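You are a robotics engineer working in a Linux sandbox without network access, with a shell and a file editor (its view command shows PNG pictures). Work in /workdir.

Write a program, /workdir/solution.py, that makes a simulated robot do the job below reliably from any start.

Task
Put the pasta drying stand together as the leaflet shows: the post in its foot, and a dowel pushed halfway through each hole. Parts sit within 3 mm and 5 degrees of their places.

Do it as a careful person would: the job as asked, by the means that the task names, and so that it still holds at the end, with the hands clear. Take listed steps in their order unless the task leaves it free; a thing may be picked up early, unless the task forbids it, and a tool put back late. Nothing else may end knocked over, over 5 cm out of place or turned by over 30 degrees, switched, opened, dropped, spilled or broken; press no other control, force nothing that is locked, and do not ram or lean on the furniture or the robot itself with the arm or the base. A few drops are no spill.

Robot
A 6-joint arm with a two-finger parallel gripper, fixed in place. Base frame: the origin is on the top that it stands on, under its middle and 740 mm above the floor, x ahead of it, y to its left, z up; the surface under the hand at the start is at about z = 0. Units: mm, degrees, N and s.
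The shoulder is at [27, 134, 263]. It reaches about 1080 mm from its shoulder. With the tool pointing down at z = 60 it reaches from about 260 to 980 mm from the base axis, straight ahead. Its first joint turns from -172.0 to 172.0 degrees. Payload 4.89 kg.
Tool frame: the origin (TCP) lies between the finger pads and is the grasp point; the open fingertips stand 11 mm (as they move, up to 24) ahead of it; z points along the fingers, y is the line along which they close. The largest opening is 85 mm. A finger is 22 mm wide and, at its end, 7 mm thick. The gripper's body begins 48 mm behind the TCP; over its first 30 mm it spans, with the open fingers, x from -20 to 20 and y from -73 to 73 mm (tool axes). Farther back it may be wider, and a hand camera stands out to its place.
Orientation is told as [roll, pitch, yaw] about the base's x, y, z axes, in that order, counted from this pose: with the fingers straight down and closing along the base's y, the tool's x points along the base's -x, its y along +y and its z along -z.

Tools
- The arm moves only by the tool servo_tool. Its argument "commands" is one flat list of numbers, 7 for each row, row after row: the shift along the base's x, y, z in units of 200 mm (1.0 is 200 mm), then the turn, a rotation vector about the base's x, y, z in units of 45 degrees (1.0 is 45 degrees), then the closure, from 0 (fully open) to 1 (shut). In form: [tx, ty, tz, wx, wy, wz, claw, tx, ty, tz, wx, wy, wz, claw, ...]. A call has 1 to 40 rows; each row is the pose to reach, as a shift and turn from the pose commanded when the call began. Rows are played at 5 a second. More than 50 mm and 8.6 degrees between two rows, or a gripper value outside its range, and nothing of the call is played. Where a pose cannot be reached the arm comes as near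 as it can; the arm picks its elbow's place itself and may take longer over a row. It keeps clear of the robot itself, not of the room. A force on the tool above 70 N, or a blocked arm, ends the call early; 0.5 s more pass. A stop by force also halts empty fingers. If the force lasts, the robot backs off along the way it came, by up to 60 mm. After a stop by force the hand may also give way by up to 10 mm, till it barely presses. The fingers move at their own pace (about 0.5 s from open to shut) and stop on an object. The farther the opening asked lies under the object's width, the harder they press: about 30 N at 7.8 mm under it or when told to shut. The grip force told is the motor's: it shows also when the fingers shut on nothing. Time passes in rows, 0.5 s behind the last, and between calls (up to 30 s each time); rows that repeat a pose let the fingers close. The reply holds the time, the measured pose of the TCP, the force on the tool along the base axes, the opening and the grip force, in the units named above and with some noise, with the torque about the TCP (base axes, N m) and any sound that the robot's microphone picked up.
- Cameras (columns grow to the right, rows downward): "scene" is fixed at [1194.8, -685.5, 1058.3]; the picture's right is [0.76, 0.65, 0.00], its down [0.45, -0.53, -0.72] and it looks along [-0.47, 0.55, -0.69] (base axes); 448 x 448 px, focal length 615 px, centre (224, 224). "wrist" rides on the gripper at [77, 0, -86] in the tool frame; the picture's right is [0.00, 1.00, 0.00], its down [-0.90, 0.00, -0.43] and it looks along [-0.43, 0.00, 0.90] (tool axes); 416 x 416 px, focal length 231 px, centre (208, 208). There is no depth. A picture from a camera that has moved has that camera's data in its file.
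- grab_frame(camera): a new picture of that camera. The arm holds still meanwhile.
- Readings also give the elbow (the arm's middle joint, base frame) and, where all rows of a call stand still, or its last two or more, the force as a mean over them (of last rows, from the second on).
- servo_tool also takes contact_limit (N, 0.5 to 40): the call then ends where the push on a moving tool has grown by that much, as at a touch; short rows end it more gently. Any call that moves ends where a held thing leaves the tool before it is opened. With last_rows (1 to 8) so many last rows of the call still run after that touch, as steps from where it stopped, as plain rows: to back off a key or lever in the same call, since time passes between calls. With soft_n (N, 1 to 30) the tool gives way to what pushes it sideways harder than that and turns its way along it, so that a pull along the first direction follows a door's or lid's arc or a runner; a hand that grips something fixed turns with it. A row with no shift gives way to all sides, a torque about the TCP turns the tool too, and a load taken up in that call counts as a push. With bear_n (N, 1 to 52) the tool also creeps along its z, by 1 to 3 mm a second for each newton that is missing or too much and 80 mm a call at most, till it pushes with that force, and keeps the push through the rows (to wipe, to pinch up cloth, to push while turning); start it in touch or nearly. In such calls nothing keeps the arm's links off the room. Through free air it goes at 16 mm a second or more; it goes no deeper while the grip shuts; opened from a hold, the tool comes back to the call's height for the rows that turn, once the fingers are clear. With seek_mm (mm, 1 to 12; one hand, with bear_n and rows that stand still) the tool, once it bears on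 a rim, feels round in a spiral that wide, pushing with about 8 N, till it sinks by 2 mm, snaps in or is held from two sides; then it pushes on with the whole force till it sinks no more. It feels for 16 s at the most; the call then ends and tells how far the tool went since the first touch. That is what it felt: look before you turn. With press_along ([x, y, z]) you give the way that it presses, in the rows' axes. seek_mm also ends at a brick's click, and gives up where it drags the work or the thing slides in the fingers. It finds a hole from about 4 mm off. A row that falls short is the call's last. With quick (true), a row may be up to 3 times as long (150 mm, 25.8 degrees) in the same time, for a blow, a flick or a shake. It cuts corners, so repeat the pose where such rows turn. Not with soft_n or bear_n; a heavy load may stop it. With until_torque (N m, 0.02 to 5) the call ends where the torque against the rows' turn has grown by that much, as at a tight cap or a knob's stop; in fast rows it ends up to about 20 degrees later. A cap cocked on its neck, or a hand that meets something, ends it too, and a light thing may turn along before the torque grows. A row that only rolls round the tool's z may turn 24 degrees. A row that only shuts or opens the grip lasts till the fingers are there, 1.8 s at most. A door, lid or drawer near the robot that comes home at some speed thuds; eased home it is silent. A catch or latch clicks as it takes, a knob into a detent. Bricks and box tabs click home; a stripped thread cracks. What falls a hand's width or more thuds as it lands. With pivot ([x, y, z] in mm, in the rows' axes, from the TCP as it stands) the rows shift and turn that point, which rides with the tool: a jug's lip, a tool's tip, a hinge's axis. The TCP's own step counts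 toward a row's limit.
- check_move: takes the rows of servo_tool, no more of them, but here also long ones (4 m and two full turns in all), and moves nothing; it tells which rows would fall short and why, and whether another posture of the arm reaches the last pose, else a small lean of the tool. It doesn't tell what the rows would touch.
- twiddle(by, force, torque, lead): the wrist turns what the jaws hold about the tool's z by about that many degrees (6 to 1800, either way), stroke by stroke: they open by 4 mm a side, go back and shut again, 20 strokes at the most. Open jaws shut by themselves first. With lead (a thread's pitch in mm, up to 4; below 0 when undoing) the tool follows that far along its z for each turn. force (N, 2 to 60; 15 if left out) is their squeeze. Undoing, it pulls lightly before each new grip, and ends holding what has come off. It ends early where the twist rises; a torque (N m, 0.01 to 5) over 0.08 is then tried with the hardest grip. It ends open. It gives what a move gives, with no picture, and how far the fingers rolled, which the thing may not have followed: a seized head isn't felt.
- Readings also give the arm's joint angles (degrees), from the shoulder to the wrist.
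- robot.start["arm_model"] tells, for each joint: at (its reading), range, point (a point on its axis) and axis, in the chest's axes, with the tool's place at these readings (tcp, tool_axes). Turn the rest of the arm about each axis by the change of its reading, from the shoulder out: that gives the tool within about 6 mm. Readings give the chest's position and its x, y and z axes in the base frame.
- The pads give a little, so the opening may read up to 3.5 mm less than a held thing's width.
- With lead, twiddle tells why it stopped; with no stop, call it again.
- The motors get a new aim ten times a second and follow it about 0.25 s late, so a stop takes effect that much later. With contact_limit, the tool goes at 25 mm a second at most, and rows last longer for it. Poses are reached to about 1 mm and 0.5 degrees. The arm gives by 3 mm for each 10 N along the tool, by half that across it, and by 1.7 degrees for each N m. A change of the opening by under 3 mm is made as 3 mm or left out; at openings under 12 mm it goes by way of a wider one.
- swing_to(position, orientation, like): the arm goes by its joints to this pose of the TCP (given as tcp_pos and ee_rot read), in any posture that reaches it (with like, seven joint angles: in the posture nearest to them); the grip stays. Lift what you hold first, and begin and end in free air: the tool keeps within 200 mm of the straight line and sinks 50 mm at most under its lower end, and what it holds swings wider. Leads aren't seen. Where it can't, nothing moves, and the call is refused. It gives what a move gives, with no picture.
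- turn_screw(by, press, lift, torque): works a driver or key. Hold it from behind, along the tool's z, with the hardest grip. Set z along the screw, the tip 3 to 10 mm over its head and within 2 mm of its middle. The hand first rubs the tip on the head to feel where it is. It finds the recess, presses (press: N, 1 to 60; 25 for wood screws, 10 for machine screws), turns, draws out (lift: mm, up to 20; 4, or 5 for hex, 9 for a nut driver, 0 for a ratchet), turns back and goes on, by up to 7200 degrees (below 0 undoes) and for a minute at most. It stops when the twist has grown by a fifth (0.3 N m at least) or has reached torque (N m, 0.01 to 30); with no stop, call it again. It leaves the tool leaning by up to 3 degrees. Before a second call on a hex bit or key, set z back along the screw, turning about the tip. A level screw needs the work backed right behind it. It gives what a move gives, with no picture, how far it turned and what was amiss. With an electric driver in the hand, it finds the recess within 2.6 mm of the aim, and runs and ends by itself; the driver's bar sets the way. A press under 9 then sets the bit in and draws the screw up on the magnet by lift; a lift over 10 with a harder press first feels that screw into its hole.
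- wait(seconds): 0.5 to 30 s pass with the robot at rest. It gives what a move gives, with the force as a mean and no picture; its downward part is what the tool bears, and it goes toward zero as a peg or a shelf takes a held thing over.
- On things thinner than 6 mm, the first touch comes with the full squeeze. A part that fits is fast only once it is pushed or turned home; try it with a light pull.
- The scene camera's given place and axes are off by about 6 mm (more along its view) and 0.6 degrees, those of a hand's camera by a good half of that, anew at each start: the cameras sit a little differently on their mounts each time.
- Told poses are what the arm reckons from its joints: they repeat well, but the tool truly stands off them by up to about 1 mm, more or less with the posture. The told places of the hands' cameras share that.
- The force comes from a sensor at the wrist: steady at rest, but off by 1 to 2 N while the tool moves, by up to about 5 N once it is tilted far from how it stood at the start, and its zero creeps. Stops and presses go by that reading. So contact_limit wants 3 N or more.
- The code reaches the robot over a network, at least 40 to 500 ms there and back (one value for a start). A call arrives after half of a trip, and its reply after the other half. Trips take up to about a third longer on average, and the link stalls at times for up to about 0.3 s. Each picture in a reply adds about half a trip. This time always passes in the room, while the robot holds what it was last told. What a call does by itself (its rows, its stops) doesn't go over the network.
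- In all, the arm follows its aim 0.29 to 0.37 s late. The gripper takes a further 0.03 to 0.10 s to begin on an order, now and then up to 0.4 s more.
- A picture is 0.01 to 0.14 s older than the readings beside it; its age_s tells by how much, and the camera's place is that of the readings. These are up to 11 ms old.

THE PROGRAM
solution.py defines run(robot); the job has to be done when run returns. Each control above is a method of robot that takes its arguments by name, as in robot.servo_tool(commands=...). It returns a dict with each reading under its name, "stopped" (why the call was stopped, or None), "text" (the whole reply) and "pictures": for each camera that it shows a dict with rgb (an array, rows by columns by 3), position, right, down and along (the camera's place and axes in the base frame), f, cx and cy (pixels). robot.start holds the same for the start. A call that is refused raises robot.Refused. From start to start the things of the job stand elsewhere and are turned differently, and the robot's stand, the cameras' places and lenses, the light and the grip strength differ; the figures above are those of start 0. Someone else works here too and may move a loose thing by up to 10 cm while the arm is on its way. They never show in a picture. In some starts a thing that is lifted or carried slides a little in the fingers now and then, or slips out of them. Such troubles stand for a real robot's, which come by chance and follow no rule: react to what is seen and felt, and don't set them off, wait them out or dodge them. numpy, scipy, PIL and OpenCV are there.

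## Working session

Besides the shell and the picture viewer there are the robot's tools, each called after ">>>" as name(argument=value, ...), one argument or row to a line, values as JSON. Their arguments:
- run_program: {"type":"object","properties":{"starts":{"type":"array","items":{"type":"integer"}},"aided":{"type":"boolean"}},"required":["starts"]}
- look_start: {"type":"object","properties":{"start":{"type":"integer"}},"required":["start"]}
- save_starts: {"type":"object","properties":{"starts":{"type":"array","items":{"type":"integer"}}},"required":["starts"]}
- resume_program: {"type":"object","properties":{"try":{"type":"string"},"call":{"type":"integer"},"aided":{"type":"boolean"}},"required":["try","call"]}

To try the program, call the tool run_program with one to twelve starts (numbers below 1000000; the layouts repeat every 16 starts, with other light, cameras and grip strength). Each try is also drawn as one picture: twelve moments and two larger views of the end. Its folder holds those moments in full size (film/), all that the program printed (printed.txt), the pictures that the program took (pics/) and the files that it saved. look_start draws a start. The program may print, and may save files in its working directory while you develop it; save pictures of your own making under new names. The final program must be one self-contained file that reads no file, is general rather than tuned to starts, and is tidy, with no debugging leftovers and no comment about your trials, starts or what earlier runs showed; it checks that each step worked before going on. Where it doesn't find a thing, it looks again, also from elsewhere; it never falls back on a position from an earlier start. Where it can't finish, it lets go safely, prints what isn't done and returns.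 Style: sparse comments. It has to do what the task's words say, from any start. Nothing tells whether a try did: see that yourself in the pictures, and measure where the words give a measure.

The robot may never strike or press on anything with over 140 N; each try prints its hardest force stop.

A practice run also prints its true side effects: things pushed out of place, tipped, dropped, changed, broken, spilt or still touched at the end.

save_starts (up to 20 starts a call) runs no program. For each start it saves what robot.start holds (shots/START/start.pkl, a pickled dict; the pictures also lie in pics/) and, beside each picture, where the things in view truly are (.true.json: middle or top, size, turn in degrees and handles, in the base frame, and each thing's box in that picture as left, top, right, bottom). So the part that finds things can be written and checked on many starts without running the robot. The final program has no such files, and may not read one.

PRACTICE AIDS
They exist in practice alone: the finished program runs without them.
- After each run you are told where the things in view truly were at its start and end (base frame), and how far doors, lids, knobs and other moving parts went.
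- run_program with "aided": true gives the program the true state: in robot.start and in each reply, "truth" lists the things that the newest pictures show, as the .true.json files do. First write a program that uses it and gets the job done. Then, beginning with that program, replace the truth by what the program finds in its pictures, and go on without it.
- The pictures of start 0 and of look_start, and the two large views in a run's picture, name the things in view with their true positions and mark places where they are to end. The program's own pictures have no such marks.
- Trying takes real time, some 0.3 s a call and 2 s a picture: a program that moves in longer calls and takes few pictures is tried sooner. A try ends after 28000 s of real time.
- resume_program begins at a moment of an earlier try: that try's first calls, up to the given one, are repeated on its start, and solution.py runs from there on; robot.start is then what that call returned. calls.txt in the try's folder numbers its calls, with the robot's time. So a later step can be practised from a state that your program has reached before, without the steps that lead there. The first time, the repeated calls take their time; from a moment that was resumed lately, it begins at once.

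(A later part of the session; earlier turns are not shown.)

View /workdir/view/g0.png

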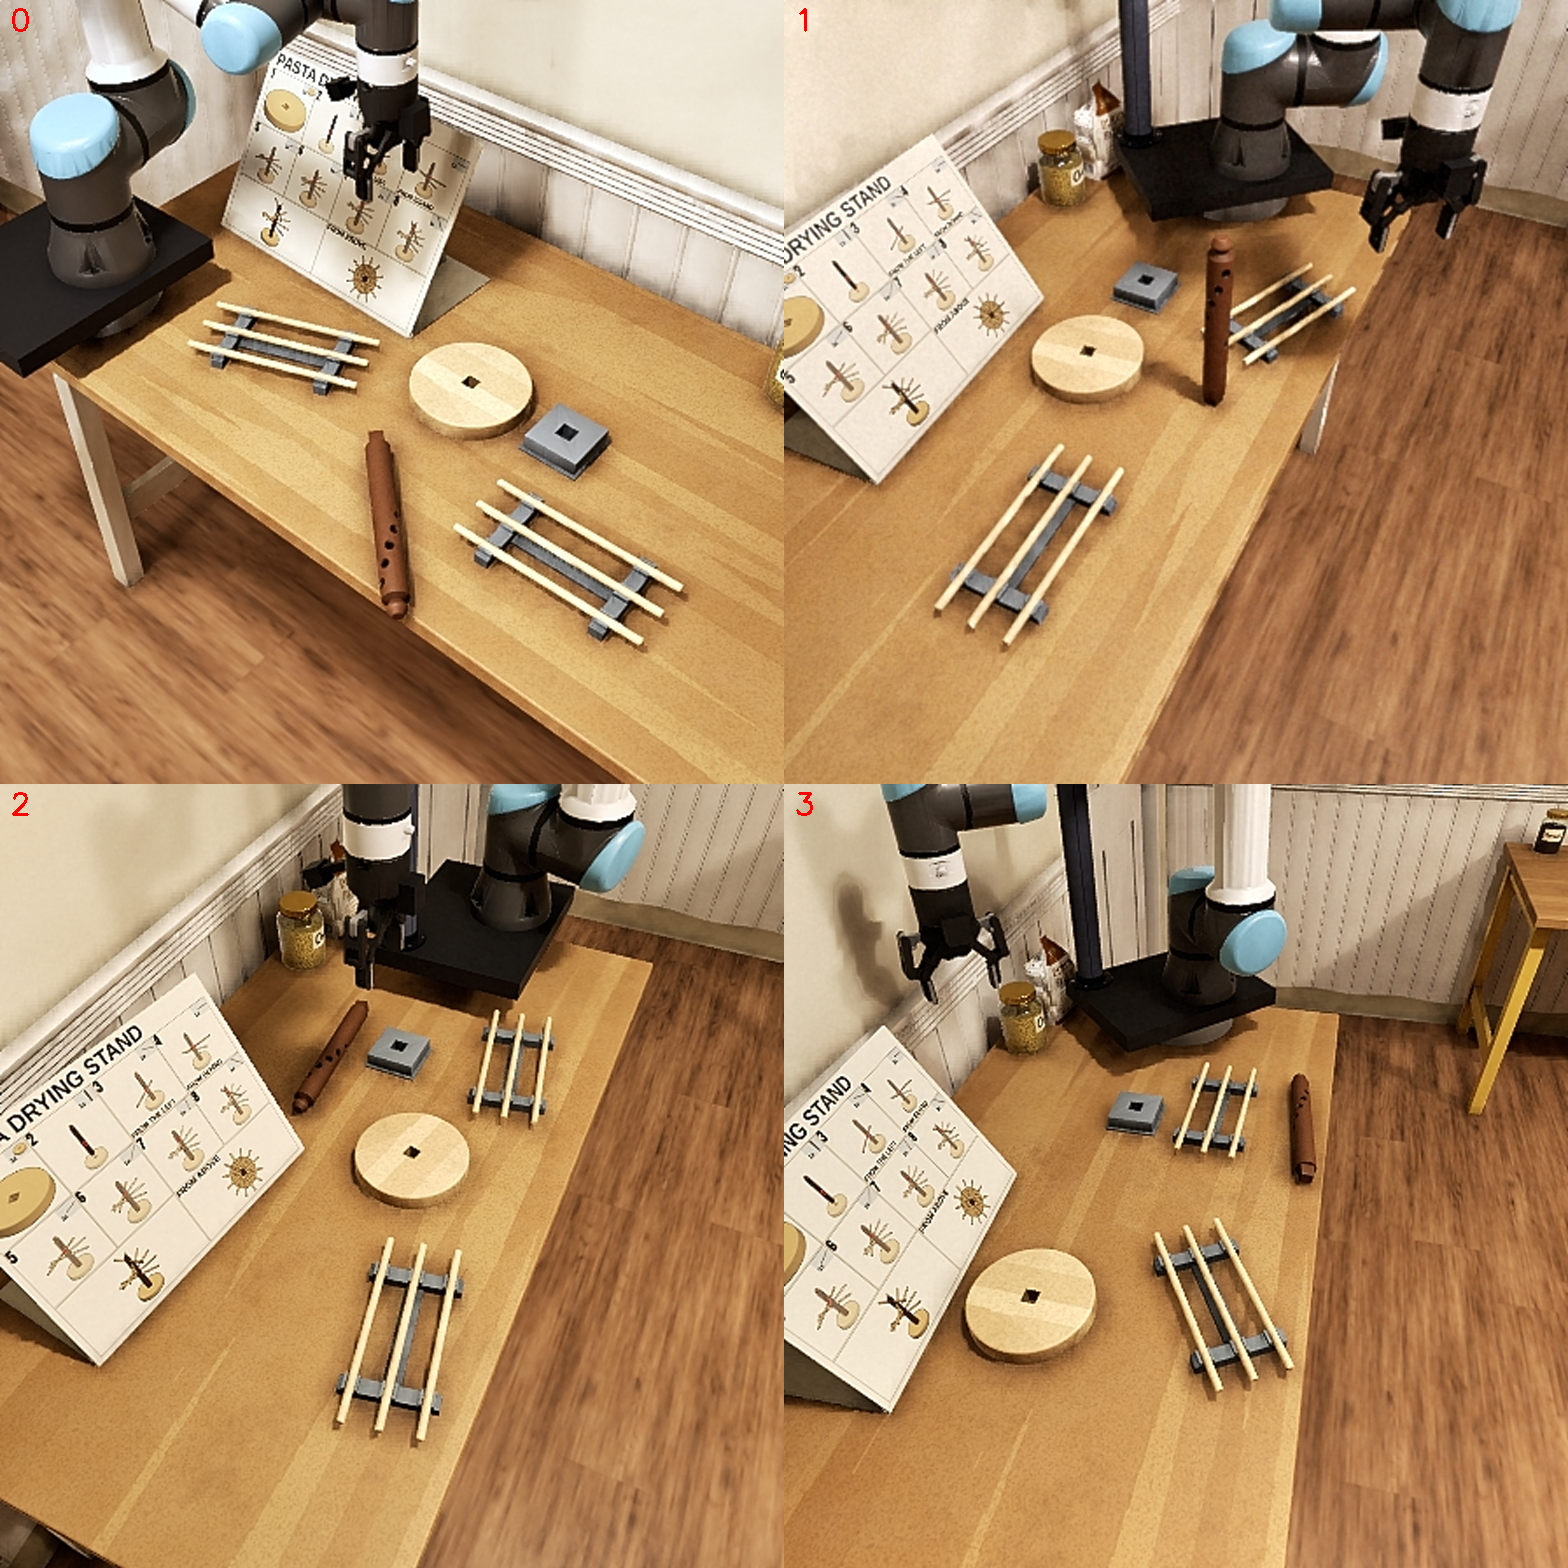

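View /workdir/view/g1.png

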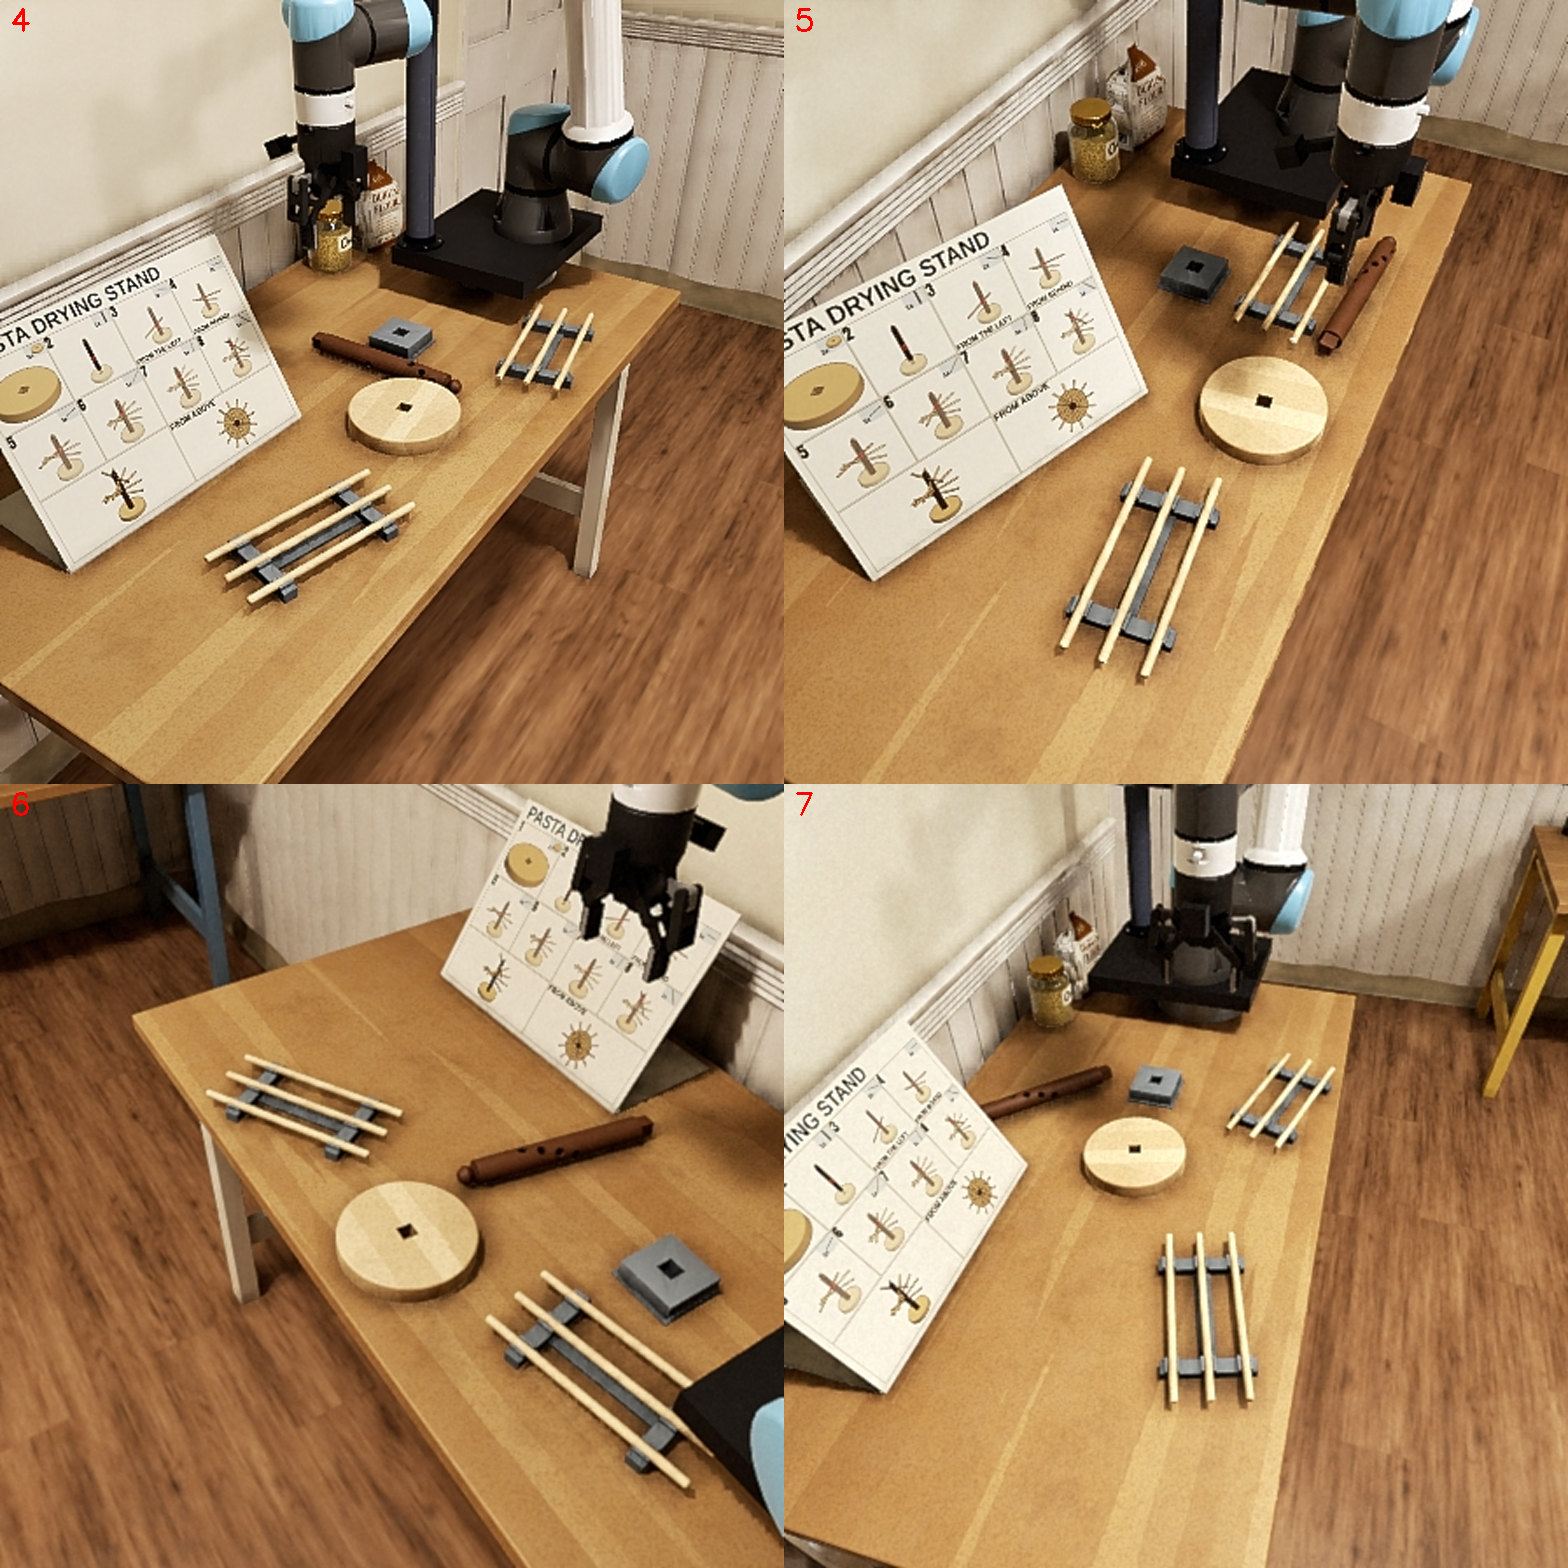

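View /workdir/view/g2.png

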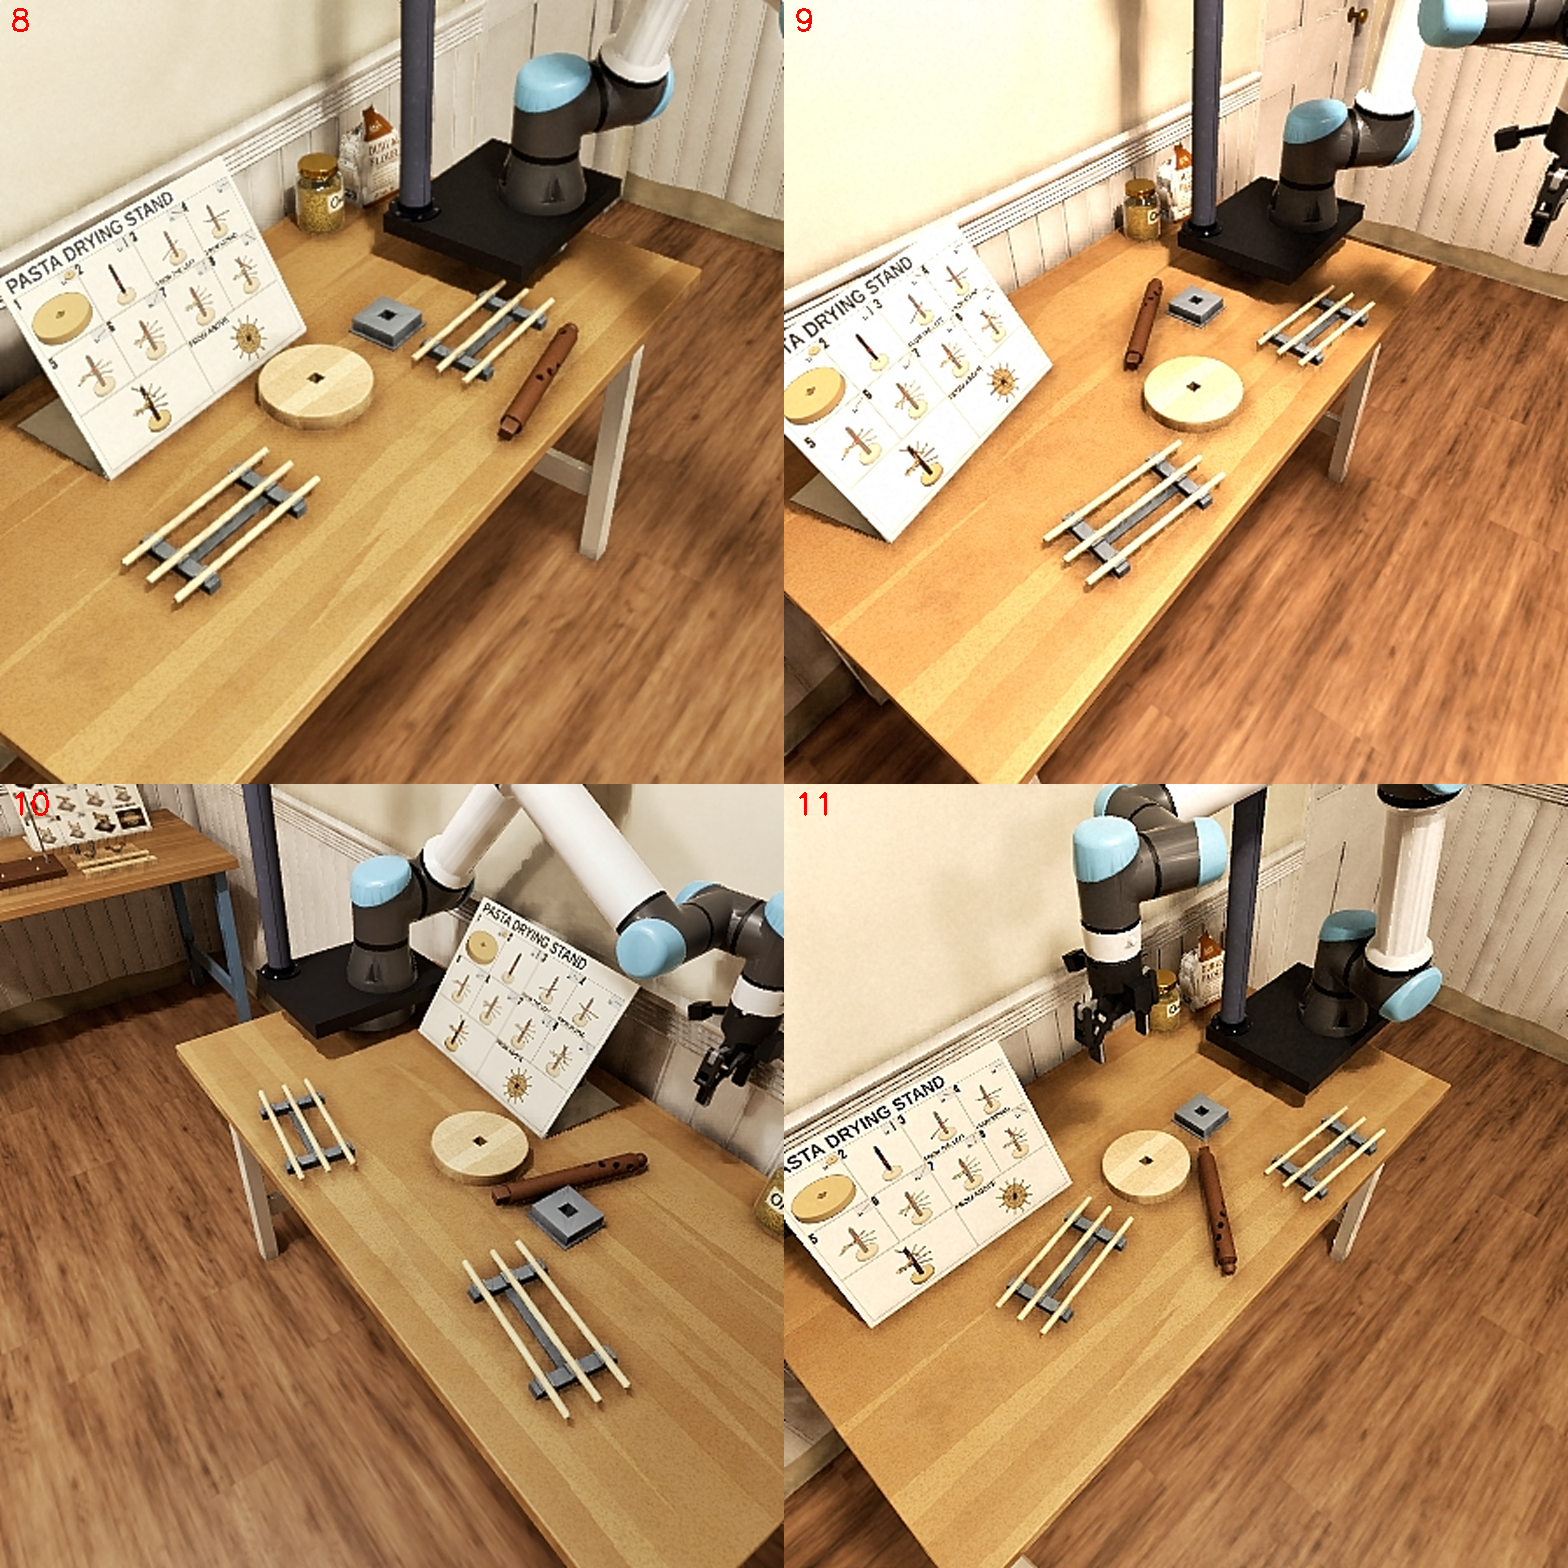

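View /workdir/view/g3.png

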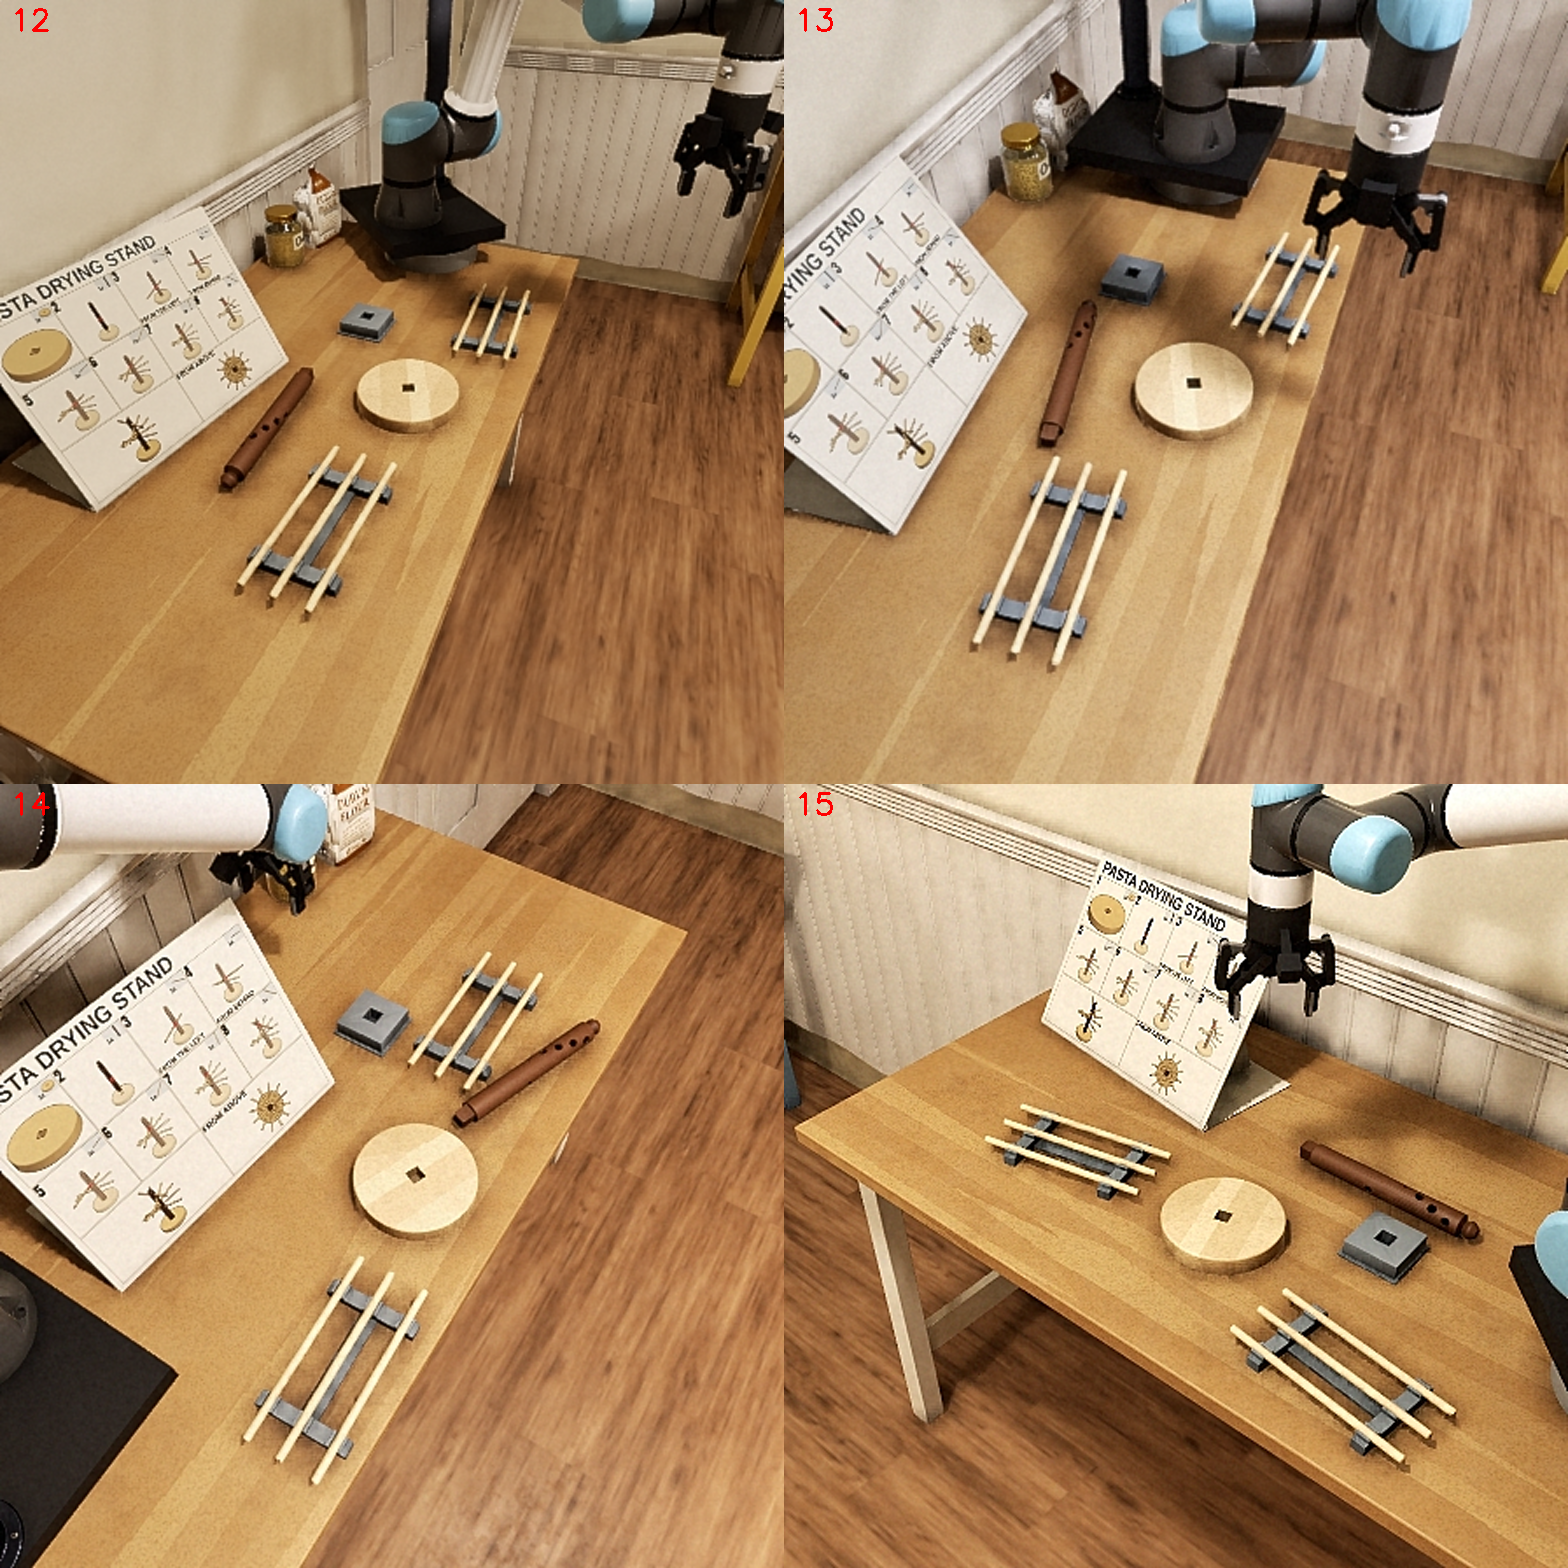

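```bash
cd /workdir; cat > lib0.py <<'EOF'
import numpy as np, pickle
from scipy.spatial.transform import Rotation as Rot
R0=np.diag([-1.,1.,-1.])
CAM_P=np.array([77.,0,-86])
CAM_R=np.array([[0,1,0],[-0.9034,0,-0.4287],[-0.4287,0,0.9034]]).T
def unit(v):
    v=np.asarray(v,float); return v/np.linalg.norm(v)
def rot_of(e): return Rot.from_euler('xyz',e,degrees=True).as_matrix()@R0
def euler_of(R): return Rot.from_matrix(R@R0.T).as_euler('xyz',degrees=True)
class Arm:
    def __init__(s,robot):
        s.r=robot; s.last=robot.start
        s.p=np.array(robot.start['tcp_pos'],float); s.R=rot_of(robot.start['ee_rot']); s.claw=0.
    def rows(s,poses,claw,step=40,ang=7.5):
        out=[];p,R=s.p,s.R
        for q,Q in poses:
            q=np.array(q,float)
            w=Rot.from_matrix(Q@R.T).as_rotvec()
            n=max(1,int(np.ceil(max(np.linalg.norm(q-p)/step,np.degrees(np.linalg.norm(w))/ang))))
            for i in range(1,n+1):
                out.append((p+(q-p)*i/n,Rot.from_rotvec(w*i/n).as_matrix()@R))
            p,R=q,Q
        return out
    def go(s,poses,claw=None,step=40,ang=7.5,hold=0,**kw):
        if claw is not None: s.claw=claw
        rows=s.rows(poses,s.claw,step,ang); rows+= [rows[-1]]*hold
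        for k in range(0,len(rows),40):
            c=[]
            for q,Q in rows[k:k+40]:
                c+=list((q-s.p)/200)+list(np.degrees(Rot.from_matrix(Q@s.R.T).as_rotvec())/45)+[s.claw]
            s.last=s.r.servo_tool(commands=[float(x) for x in c],**kw)
            s.p,s.R=rows[k:k+40][-1]
            if s.last['stopped']:
                print('STOP',s.last['text']); 
                s.p=np.array(s.last['tcp_pos'],float); s.R=rot_of(s.last['ee_rot']); break
        return s.last
    def cam_pose(s,pos,target,right):
        a=unit(np.array(target,float)-pos); r=np.array(right,float); r=unit(r-a*(r@a)); d=np.cross(a,r)
        R=np.array([r,d,a]).T@CAM_R.T
        R=Rot.from_matrix(R).as_matrix()
        return np.array(pos,float)-R@CAM_P,R
EOF
cat > solution.py <<'EOF'
import sys; sys.path.insert(0,'/workdir')
from lib0 import *
def run(robot):
    a=Arm(robot)
    print(robot.start.get('truth'))
    print([m for m in dir(robot) if not m.startswith('_')])
    def shot(pos,tgt,right):
        p,R=a.cam_pose(np.array(pos,float),tgt,right)
        r=a.go([(p,R)])
        print(p,euler_of(R)); print(r['text']); print(list(r['pictures']))
        g=robot.grab_frame(camera='wrist'); print(g['text'], list(g))
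    a.go([([450,50,330],R0)])
    Rz=Rot.from_euler('z',80,degrees=True).as_matrix()
    a.go([([400,80,330],Rz@R0)])
    shot([330,110,360],[330,320,150],[1,0,0])
    shot([380,150,300],[370,310,130],[1,0,0])
    shot([240,170,370],[200,330,190],[1,0,0])
    a.go([([450,50,330],R0)])
    shot([560,-54,260],[648,-54,17],[0,1,0.])
EOF
```

```text
(no output)
```

```bash
cd /workdir; cat > solution.py <<'EOF'
import sys; sys.path.insert(0,'/workdir')
from lib0 import *
def run(robot):
    a=Arm(robot)
    print([m for m in dir(robot) if not m.startswith('_')])
    def shot(pos,tgt,right):
        p,R=a.cam_pose(np.array(pos,float),tgt,right)
        r=a.go([(p,R)])
        print(p,euler_of(R)); print(r['text']); print(list(r['pictures']))
        g=robot.grab_frame(camera='wrist'); print(g['text'], list(g))
    a.go([([450,50,330],R0)])
    Rz=Rot.from_euler('z',80,degrees=True).as_matrix()
    a.go([([400,80,330],Rz@R0)])
    shot([350,110,340],[350,330,200],[-1,0,0])
    shot([380,160,260],[370,310,160],[-1,0,0])
    shot([240,150,330],[200,330,220],[-1,0,0])
    a.go([([450,50,330],R0)])
    shot([620,-54,220],[700,-54,17],[0,1,0.])
    shot([570,197,200],[660,197,17],[0,1,0.])
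    shot([830,40,220],[910,40,17],[0,1,0.])
EOF
```

```text
(no output)
```

>>> run_program(
  starts=[0],
  aided=true,
)

```text
start 0: the program ran to its end; ended at 24 s after 15 calls; force stops 0; side effects: none; picture: runs/003_start0/film.png
truly, at the start (base frame, mm): round foot middle [587.0, 197.0, 14.0], turned 179.0 degrees; drilled post middle [648.0, -54.0, 17.0], turned 46.0 degrees; dowel middle [344.0, 51.0, 21.0], turned 20.0 degrees; dowel middle [327.0, 95.0, 21.0], turned 20.0 degrees; dowel middle [312.0, 137.0, 21.0], turned 20.0 degrees; dowel middle [851.0, -8.0, 21.0], turned 1.0 degrees; dowel middle [850.0, 39.0, 21.0], turned 1.0 degrees; dowel middle [850.0, 84.0, 21.0], turned 1.0 degrees; leaflet middle [241.0, 337.0, 133.0], turned -2.0 degrees; dowel rest middle [327.0, 94.0, 11.0], turned 20.0 degrees; post block middle [740.0, 205.0, 13.0], turned 0.0 degrees
truly, at the end (base frame, mm): round foot middle [587.0, 197.0, 14.0], turned 179.0 degrees; drilled post middle [648.0, -54.0, 17.0], turned 46.0 degrees; dowel middle [344.0, 51.0, 21.0], turned 20.0 degrees; dowel middle [327.0, 95.0, 21.0], turned 20.0 degrees; dowel middle [312.0, 137.0, 21.0], turned 20.0 degrees; dowel middle [851.0, -8.0, 21.0], turned 1.0 degrees; dowel middle [850.0, 39.0, 21.0], turned 1.0 degrees; dowel middle [850.0, 84.0, 21.0], turned 1.0 degrees; dowel rest middle [850.0, 38.0, 11.0], turned 1.0 degrees; post block middle [740.0, 205.0, 13.0], turned 0.0 degrees
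.1
grasp_force: 0.1
joint angles: [2.3, -10.1, 0.0, 138.7, 126.5, 59.2, -90.6]
elbow: [-14.9, 4.1, 681.0]
joints allow a turn about the tool's z of: [260.0, -80.0]
chest position: [0.0, 0.2, 263.1]
chest axes: [[1.0, 0.0, 0.0], [0.0, 1.0, 0.0], [0.0, 0.0, 1.0]]
[]
taken ['stopped', 'text', 'taken', 'truth', 'pictures']
[219.37544548 259.85929581 301.18051224] [  6.68631086 -33.45254426  95.49319635]
time_s: 10.9
tcp_pos: [219.2, 260.3, 300.8]
ee_rot: [6.4, -33.4, 95.4]
ft_force: [1.3, -0.2, -0.9]
ft_torque: [0.17, 0.18, 0.1]
grip_width: 85.1
grasp_force: 0.1
joint angles: [-1.0, -43.1, 0.0, 140.6, 85.9, 57.9, -101.7]
elbow: [-230.0, 12.0, 573.9]
joints allow a turn about the tool's z of: [270.0, -70.0]
chest position: [0.0, 0.2, 263.1]
chest axes: [[1.0, 0.0, 0.0], [0.0, 1.0, 0.0], [0.0, 0.0, 1.0]]
[]
taken ['stopped', 'text', 'taken', 'truth', 'pictures']
[691.00827608 -54.         128.98997457] [0.         3.87740146 0.        ]
time_s: 17.7
tcp_pos: [691.2, -54.0, 128.3]
ee_rot: [0.1, 4.0, 0.2]
ft_force: [-0.3, -0.3, 0.1]
ft_torque: [0.06, -0.06, 0.0]
grip_width: 85.1
grasp_force: 0.1
joint angles: [-16.7, 32.7, 0.0, 95.7, 124.6, 91.1, -16.9]
elbow: [282.1, -59.1, 621.1]
joints allow a turn about the tool's z of: [190.0, -150.0]
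chest position: [0.0, 0.2, 263.1]
chest axes: [[1.0, 0.0, 0.0], [0.0, 1.0, 0.0], [0.0, 0.0, 1.0]]
[]
taken ['stopped', 'text', 'taken', 'truth', 'pictures']
[648.19601537 197.         115.08602483] [ 0.        -0.8018714  0.       ]
time_s: 20.3
tcp_pos: [647.9, 197.0, 115.1]
ee_rot: [-0.3, -0.7, 0.1]
ft_force: [-0.2, -0.1, -0.2]
ft_torque: [0.05, -0.04, 0.01]
grip_width: 85.1
grasp_force: 0.1
joint angles: [6.2, 31.1, 0.0, 102.6, 134.3, 90.3, 6.1]
elbow: [278.0, 31.0, 626.9]
joints allow a turn about the tool's z of: [170.0, -180.0]
chest position: [0.0, 0.2, 263.1]
chest axes: [[1.0, 0.0001, 0.0], [-0.0001, 1.0, 0.0], [0.0, 0.0, 1.0]]
[]
taken ['stopped', 'text', 'taken', 'truth', 'pictures']
[901.00827608  40.         128.98997457] [0.         3.87740146 0.        ]
time_s: 23.2
tcp_pos: [901.0, 39.6, 129.1]
ee_rot: [0.1, 4.2, 0.1]
ft_force: [-0.5, 0.1, 0.1]
ft_torque: [0.01, -0.06, 0.03]
grip_width: 85.1
grasp_force: 0.0
joint angles: [-6.4, 60.3, 0.0, 43.8, 100.0, 90.3, -6.5]
elbow: [428.2, -33.9, 474.0]
joints allow a turn about the tool's z of: [180.0, -160.0]
chest position: [0.0, 0.2, 263.1]
chest axes: [[1.0, -0.0001, 0.0], [0.0001, 1.0, 0.0], [0.0, 0.0, 1.0]]
[]
taken ['stopped', 'text', 'taken', 'truth', 'pictures']
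```

```bash
cd /workdir; ls runs/003_start0 runs/003_start0/pics; cat runs/003_start0/calls.txt | cut -c1-200; head -30 runs/003_start0/printed.txt; cat > mont.py <<'EOF'
import sys,cv2,numpy as np
# mont.py out scale cols files...
out,sc,cols=sys.argv[1],float(sys.argv[2]),int(sys.argv[3])
ims=[]
for f in sys.argv[4:]:
    im=cv2.imread(f); im=cv2.resize(im,None,fx=sc,fy=sc,interpolation=cv2.INTER_CUBIC if sc>1 else cv2.INTER_AREA)
    cv2.putText(im,f.split('/')[-1][:-4],(4,14),0,0.45,(255,0,0),1); ims.append(im)
h=max(i.shape[0] for i in ims); w=max(i.shape[1] for i in ims)
ims=[cv2.copyMakeBorder(i,0,h-i.shape[0],0,w-i.shape[1],0) for i in ims]
while len(ims)%cols: ims.append(np.zeros_like(ims[0]))
cv2.imwrite(out,np.vstack([np.hstack(ims[k:k+cols]) for k in range(0,len(ims),cols)]))
EOF
```

```text
runs/003_start0:
calls.txt
film
film.png
pics
printed.txt
solution.py

runs/003_start0/pics:
000_scene.json
000_scene.png
000_wrist.json
000_wrist.png
005_wrist.json
005_wrist.png
007_wrist.json
007_wrist.png
009_wrist.json
009_wrist.png
013_wrist.json
013_wrist.png
016_wrist.json
016_wrist.png
018_wrist.json
018_wrist.png
1 1.8 s servo_tool
2 4.9 s servo_tool
3 6.8 s servo_tool
4 7.0 s grab_frame
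5 8.7 s servo_tool
6 8.9 s grab_frame
7 10.9 s servo_tool
8 11.2 s grab_frame
9 15.0 s servo_tool
10 17.7 s servo_tool
11 17.9 s grab_frame
12 20.3 s servo_tool
13 20.6 s grab_frame
14 23.2 s servo_tool
15 23.4 s grab_frame
['Refused', 'start']
[350.         220.95236141 308.14762964] [ 1.27222187e-14 -3.21425684e+01  9.00000000e+01]
time_s: 6.8
tcp_pos: [349.5, 221.2, 308.2]
ee_rot: [-0.1, -31.9, 90.0]
ft_force: [1.0, -0.6, -0.5]
ft_torque: [0.2, 0.1, 0.07]
grip_width: 85.1
grasp_force: 0.1
joint angles: [-8.3, -28.3, 0.0, 135.3, 102.0, 58.5, -99.7]
elbow: [-137.9, 36.0, 637.0]
joints allow a turn about the tool's z of: [270.0, -70.0]
chest position: [0.0, 0.2, 263.1]
chest axes: [[1.0, 0.0, 0.0], [0.0, 1.0, 0.0], [0.0, 0.0, 1.0]]
[]
taken ['stopped', 'text', 'taken', 'truth', 'pictures']
[373.86850684 270.10831224 225.8889407 ] [  2.05287846 -30.94807586  91.58649746]
time_s: 8.7
tcp_pos: [373.6, 270.8, 225.8]
ee_rot: [2.0, -30.8, 91.8]
ft_force: [0.6, -0.5, 0.0]
ft_torque: [0.14, 0.06, 0.04]
grip_width: 85.1
grasp_force: 0.1
joint angles: [2.3, -10.1, 0.0, 138.7, 126.5, 59.2, -90.6]
elbow: [-14.9, 4.1, 681.0]
joints allow a turn about the tool's z of: [260.0, -80.0]
chest position: [0.0, 0.2, 263.1]
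chest axes: [[1.0, 0.0, 0.0], [0.0, 1.0, 0.0], [0.0, 0.0, 1.0]]
[]
```

```bash
cd /workdir; P=runs/003_start0/pics; python3 - <<'EOF'
import cv2,numpy as np
P='runs/003_start0/pics/'
ims=[cv2.resize(cv2.rotate(cv2.imread(P+f'{n:03d}_wrist.png'),cv2.ROTATE_180)[120:],None,fx=1.9,fy=1.9,interpolation=cv2.INTER_CUBIC) for n in (5,9)]
cv2.imwrite('view/a.png',np.hstack(ims))
EOF
python3 mont.py view/b.png 1.3 3 $P/013_wrist.png $P/016_wrist.png $P/018_wrist.png
```

```text
(no output)
```

View /workdir/view/a.png

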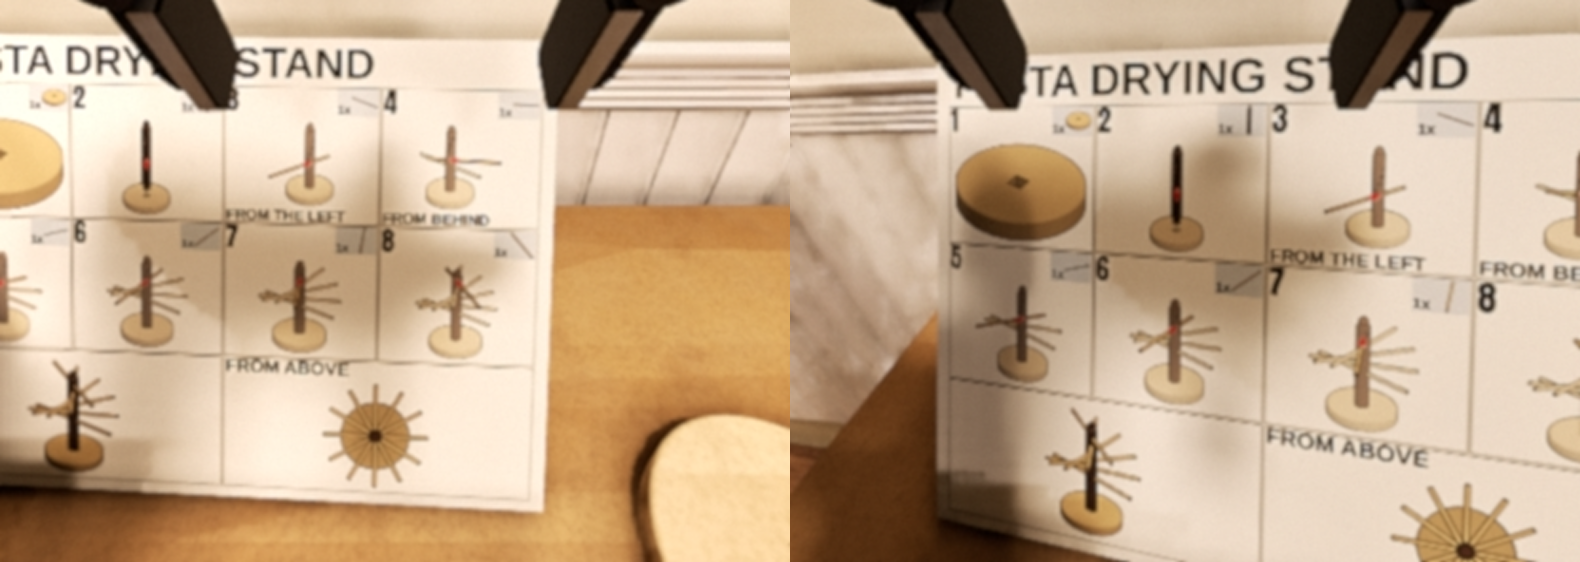

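View /workdir/view/b.png

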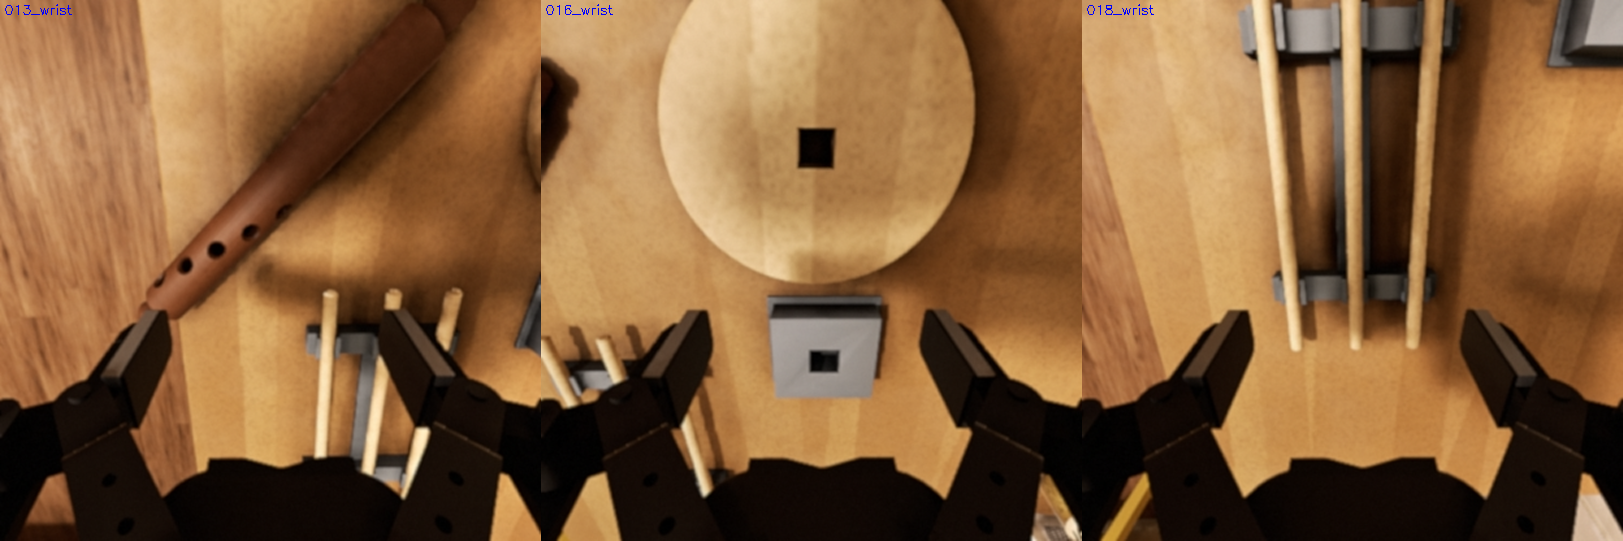

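```bash
cd /workdir; cat > solution.py <<'EOF'
import sys; sys.path.insert(0,'/workdir')
from lib0 import *
def Rz(a): return Rot.from_euler('z',a,degrees=True).as_matrix()
def Ry(a): return Rot.from_euler('y',a,degrees=True).as_matrix()
def run(robot):
    a=Arm(robot); log=[]
    def shot(p,R,tag,claw=0):
        r=a.go([(p,R)],hold=2,claw=claw)
        g=robot.grab_frame(camera='wrist'); log.append((tag,{k:v for k,v in r.items()},g['pictures']['wrist']))
    def look(tgt,yaw,pitch,dist,tag,off=12):
        R=Rz(yaw)@Ry(pitch)@R0
        ray=R@np.array([-np.sin(np.radians(off)),0,np.cos(np.radians(off))])
        shot(np.array(tgt)-ray*dist-R@CAM_P,R,tag)
    a.go([([550,197,200],R0)])
    for yaw,pitch,d in [(0,0,200),(0,12,130),(90,12,130),(90,-20,200),(-90,-20,200),(-90,12,130),(0,-30,200),(0,40,200)]:
        look([587,197,28],yaw,pitch,d,'foot')
    a.go([([600,0,200],R0)])
    u=np.array([np.cos(np.radians(-44)),np.sin(np.radians(-44)),0]); c=np.array([648,-54,17.])
    for s,yaw,pitch,d in [(0,46,12,250),(70,46,12,135),(70,46,-25,150),(70,46,45,170),(125,46,12,135),(-125,46,12,135),(-125,46,-25,150),(-125,46,45,170),(-125,-44,-30,150),(125,-44,45,170),(70,-44,12,150),(-125,-44,12,135)]:
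        look(c+u*s,yaw,pitch,d,'post')
    a.go([([700,0,200],R0)])
    look([725,39,21],0,12,120,'dowel'); look([725,39,21],0,-25,130,'dowel'); look([725,39,21],90,12,120,'dowel')
    look([740,205,26],0,12,130,'block')
    shot([600,0,300],R0,'fing',0); shot([600,0,300],R0,'fing',0.6);shot([600,0,300],R0,'fing',0.88);shot([600,0,300],R0,'fing',1)
    pickle.dump(log,open('log.pkl','wb'))
EOF
```

```text
(no output)
```

>>> run_program(
  starts=[0],
)

```text
start 0: the program ran to its end; ended at 96 s after 59 calls; force stops 0; side effects: none; picture: runs/004_start0/film.png
truly, at the start (base frame, mm): round foot middle [587.0, 197.0, 14.0], turned 179.0 degrees; drilled post middle [648.0, -54.0, 17.0], turned 46.0 degrees; dowel middle [344.0, 51.0, 21.0], turned 20.0 degrees; dowel middle [327.0, 95.0, 21.0], turned 20.0 degrees; dowel middle [312.0, 137.0, 21.0], turned 20.0 degrees; dowel middle [851.0, -8.0, 21.0], turned 1.0 degrees; dowel middle [850.0, 39.0, 21.0], turned 1.0 degrees; dowel middle [850.0, 84.0, 21.0], turned 1.0 degrees; leaflet middle [241.0, 337.0, 133.0], turned -2.0 degrees; dowel rest middle [327.0, 94.0, 11.0], turned 20.0 degrees; post block middle [740.0, 205.0, 13.0], turned 0.0 degrees
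truly, at the end (base frame, mm): round foot middle [587.0, 197.0, 14.0], turned 179.0 degrees; drilled post middle [648.0, -54.0, 17.0], turned 46.0 degrees; dowel middle [344.0, 51.0, 21.0], turned 20.0 degrees; dowel middle [327.0, 95.0, 21.0], turned 20.0 degrees; dowel middle [312.0, 137.0, 21.0], turned 20.0 degrees; dowel middle [851.0, -8.0, 21.0], turned 1.0 degrees; dowel middle [850.0, 39.0, 21.0], turned 1.0 degrees; dowel middle [850.0, 84.0, 21.0], turned 1.0 degrees; post block middle [740.0, 205.0, 13.0], turned 0.0 degrees; dowel rest middle [850.0, 38.0, 11.0], turned 1.0 degrees; dowel rest middle [327.0, 94.0, 11.0], turned 20.0 degrees
```

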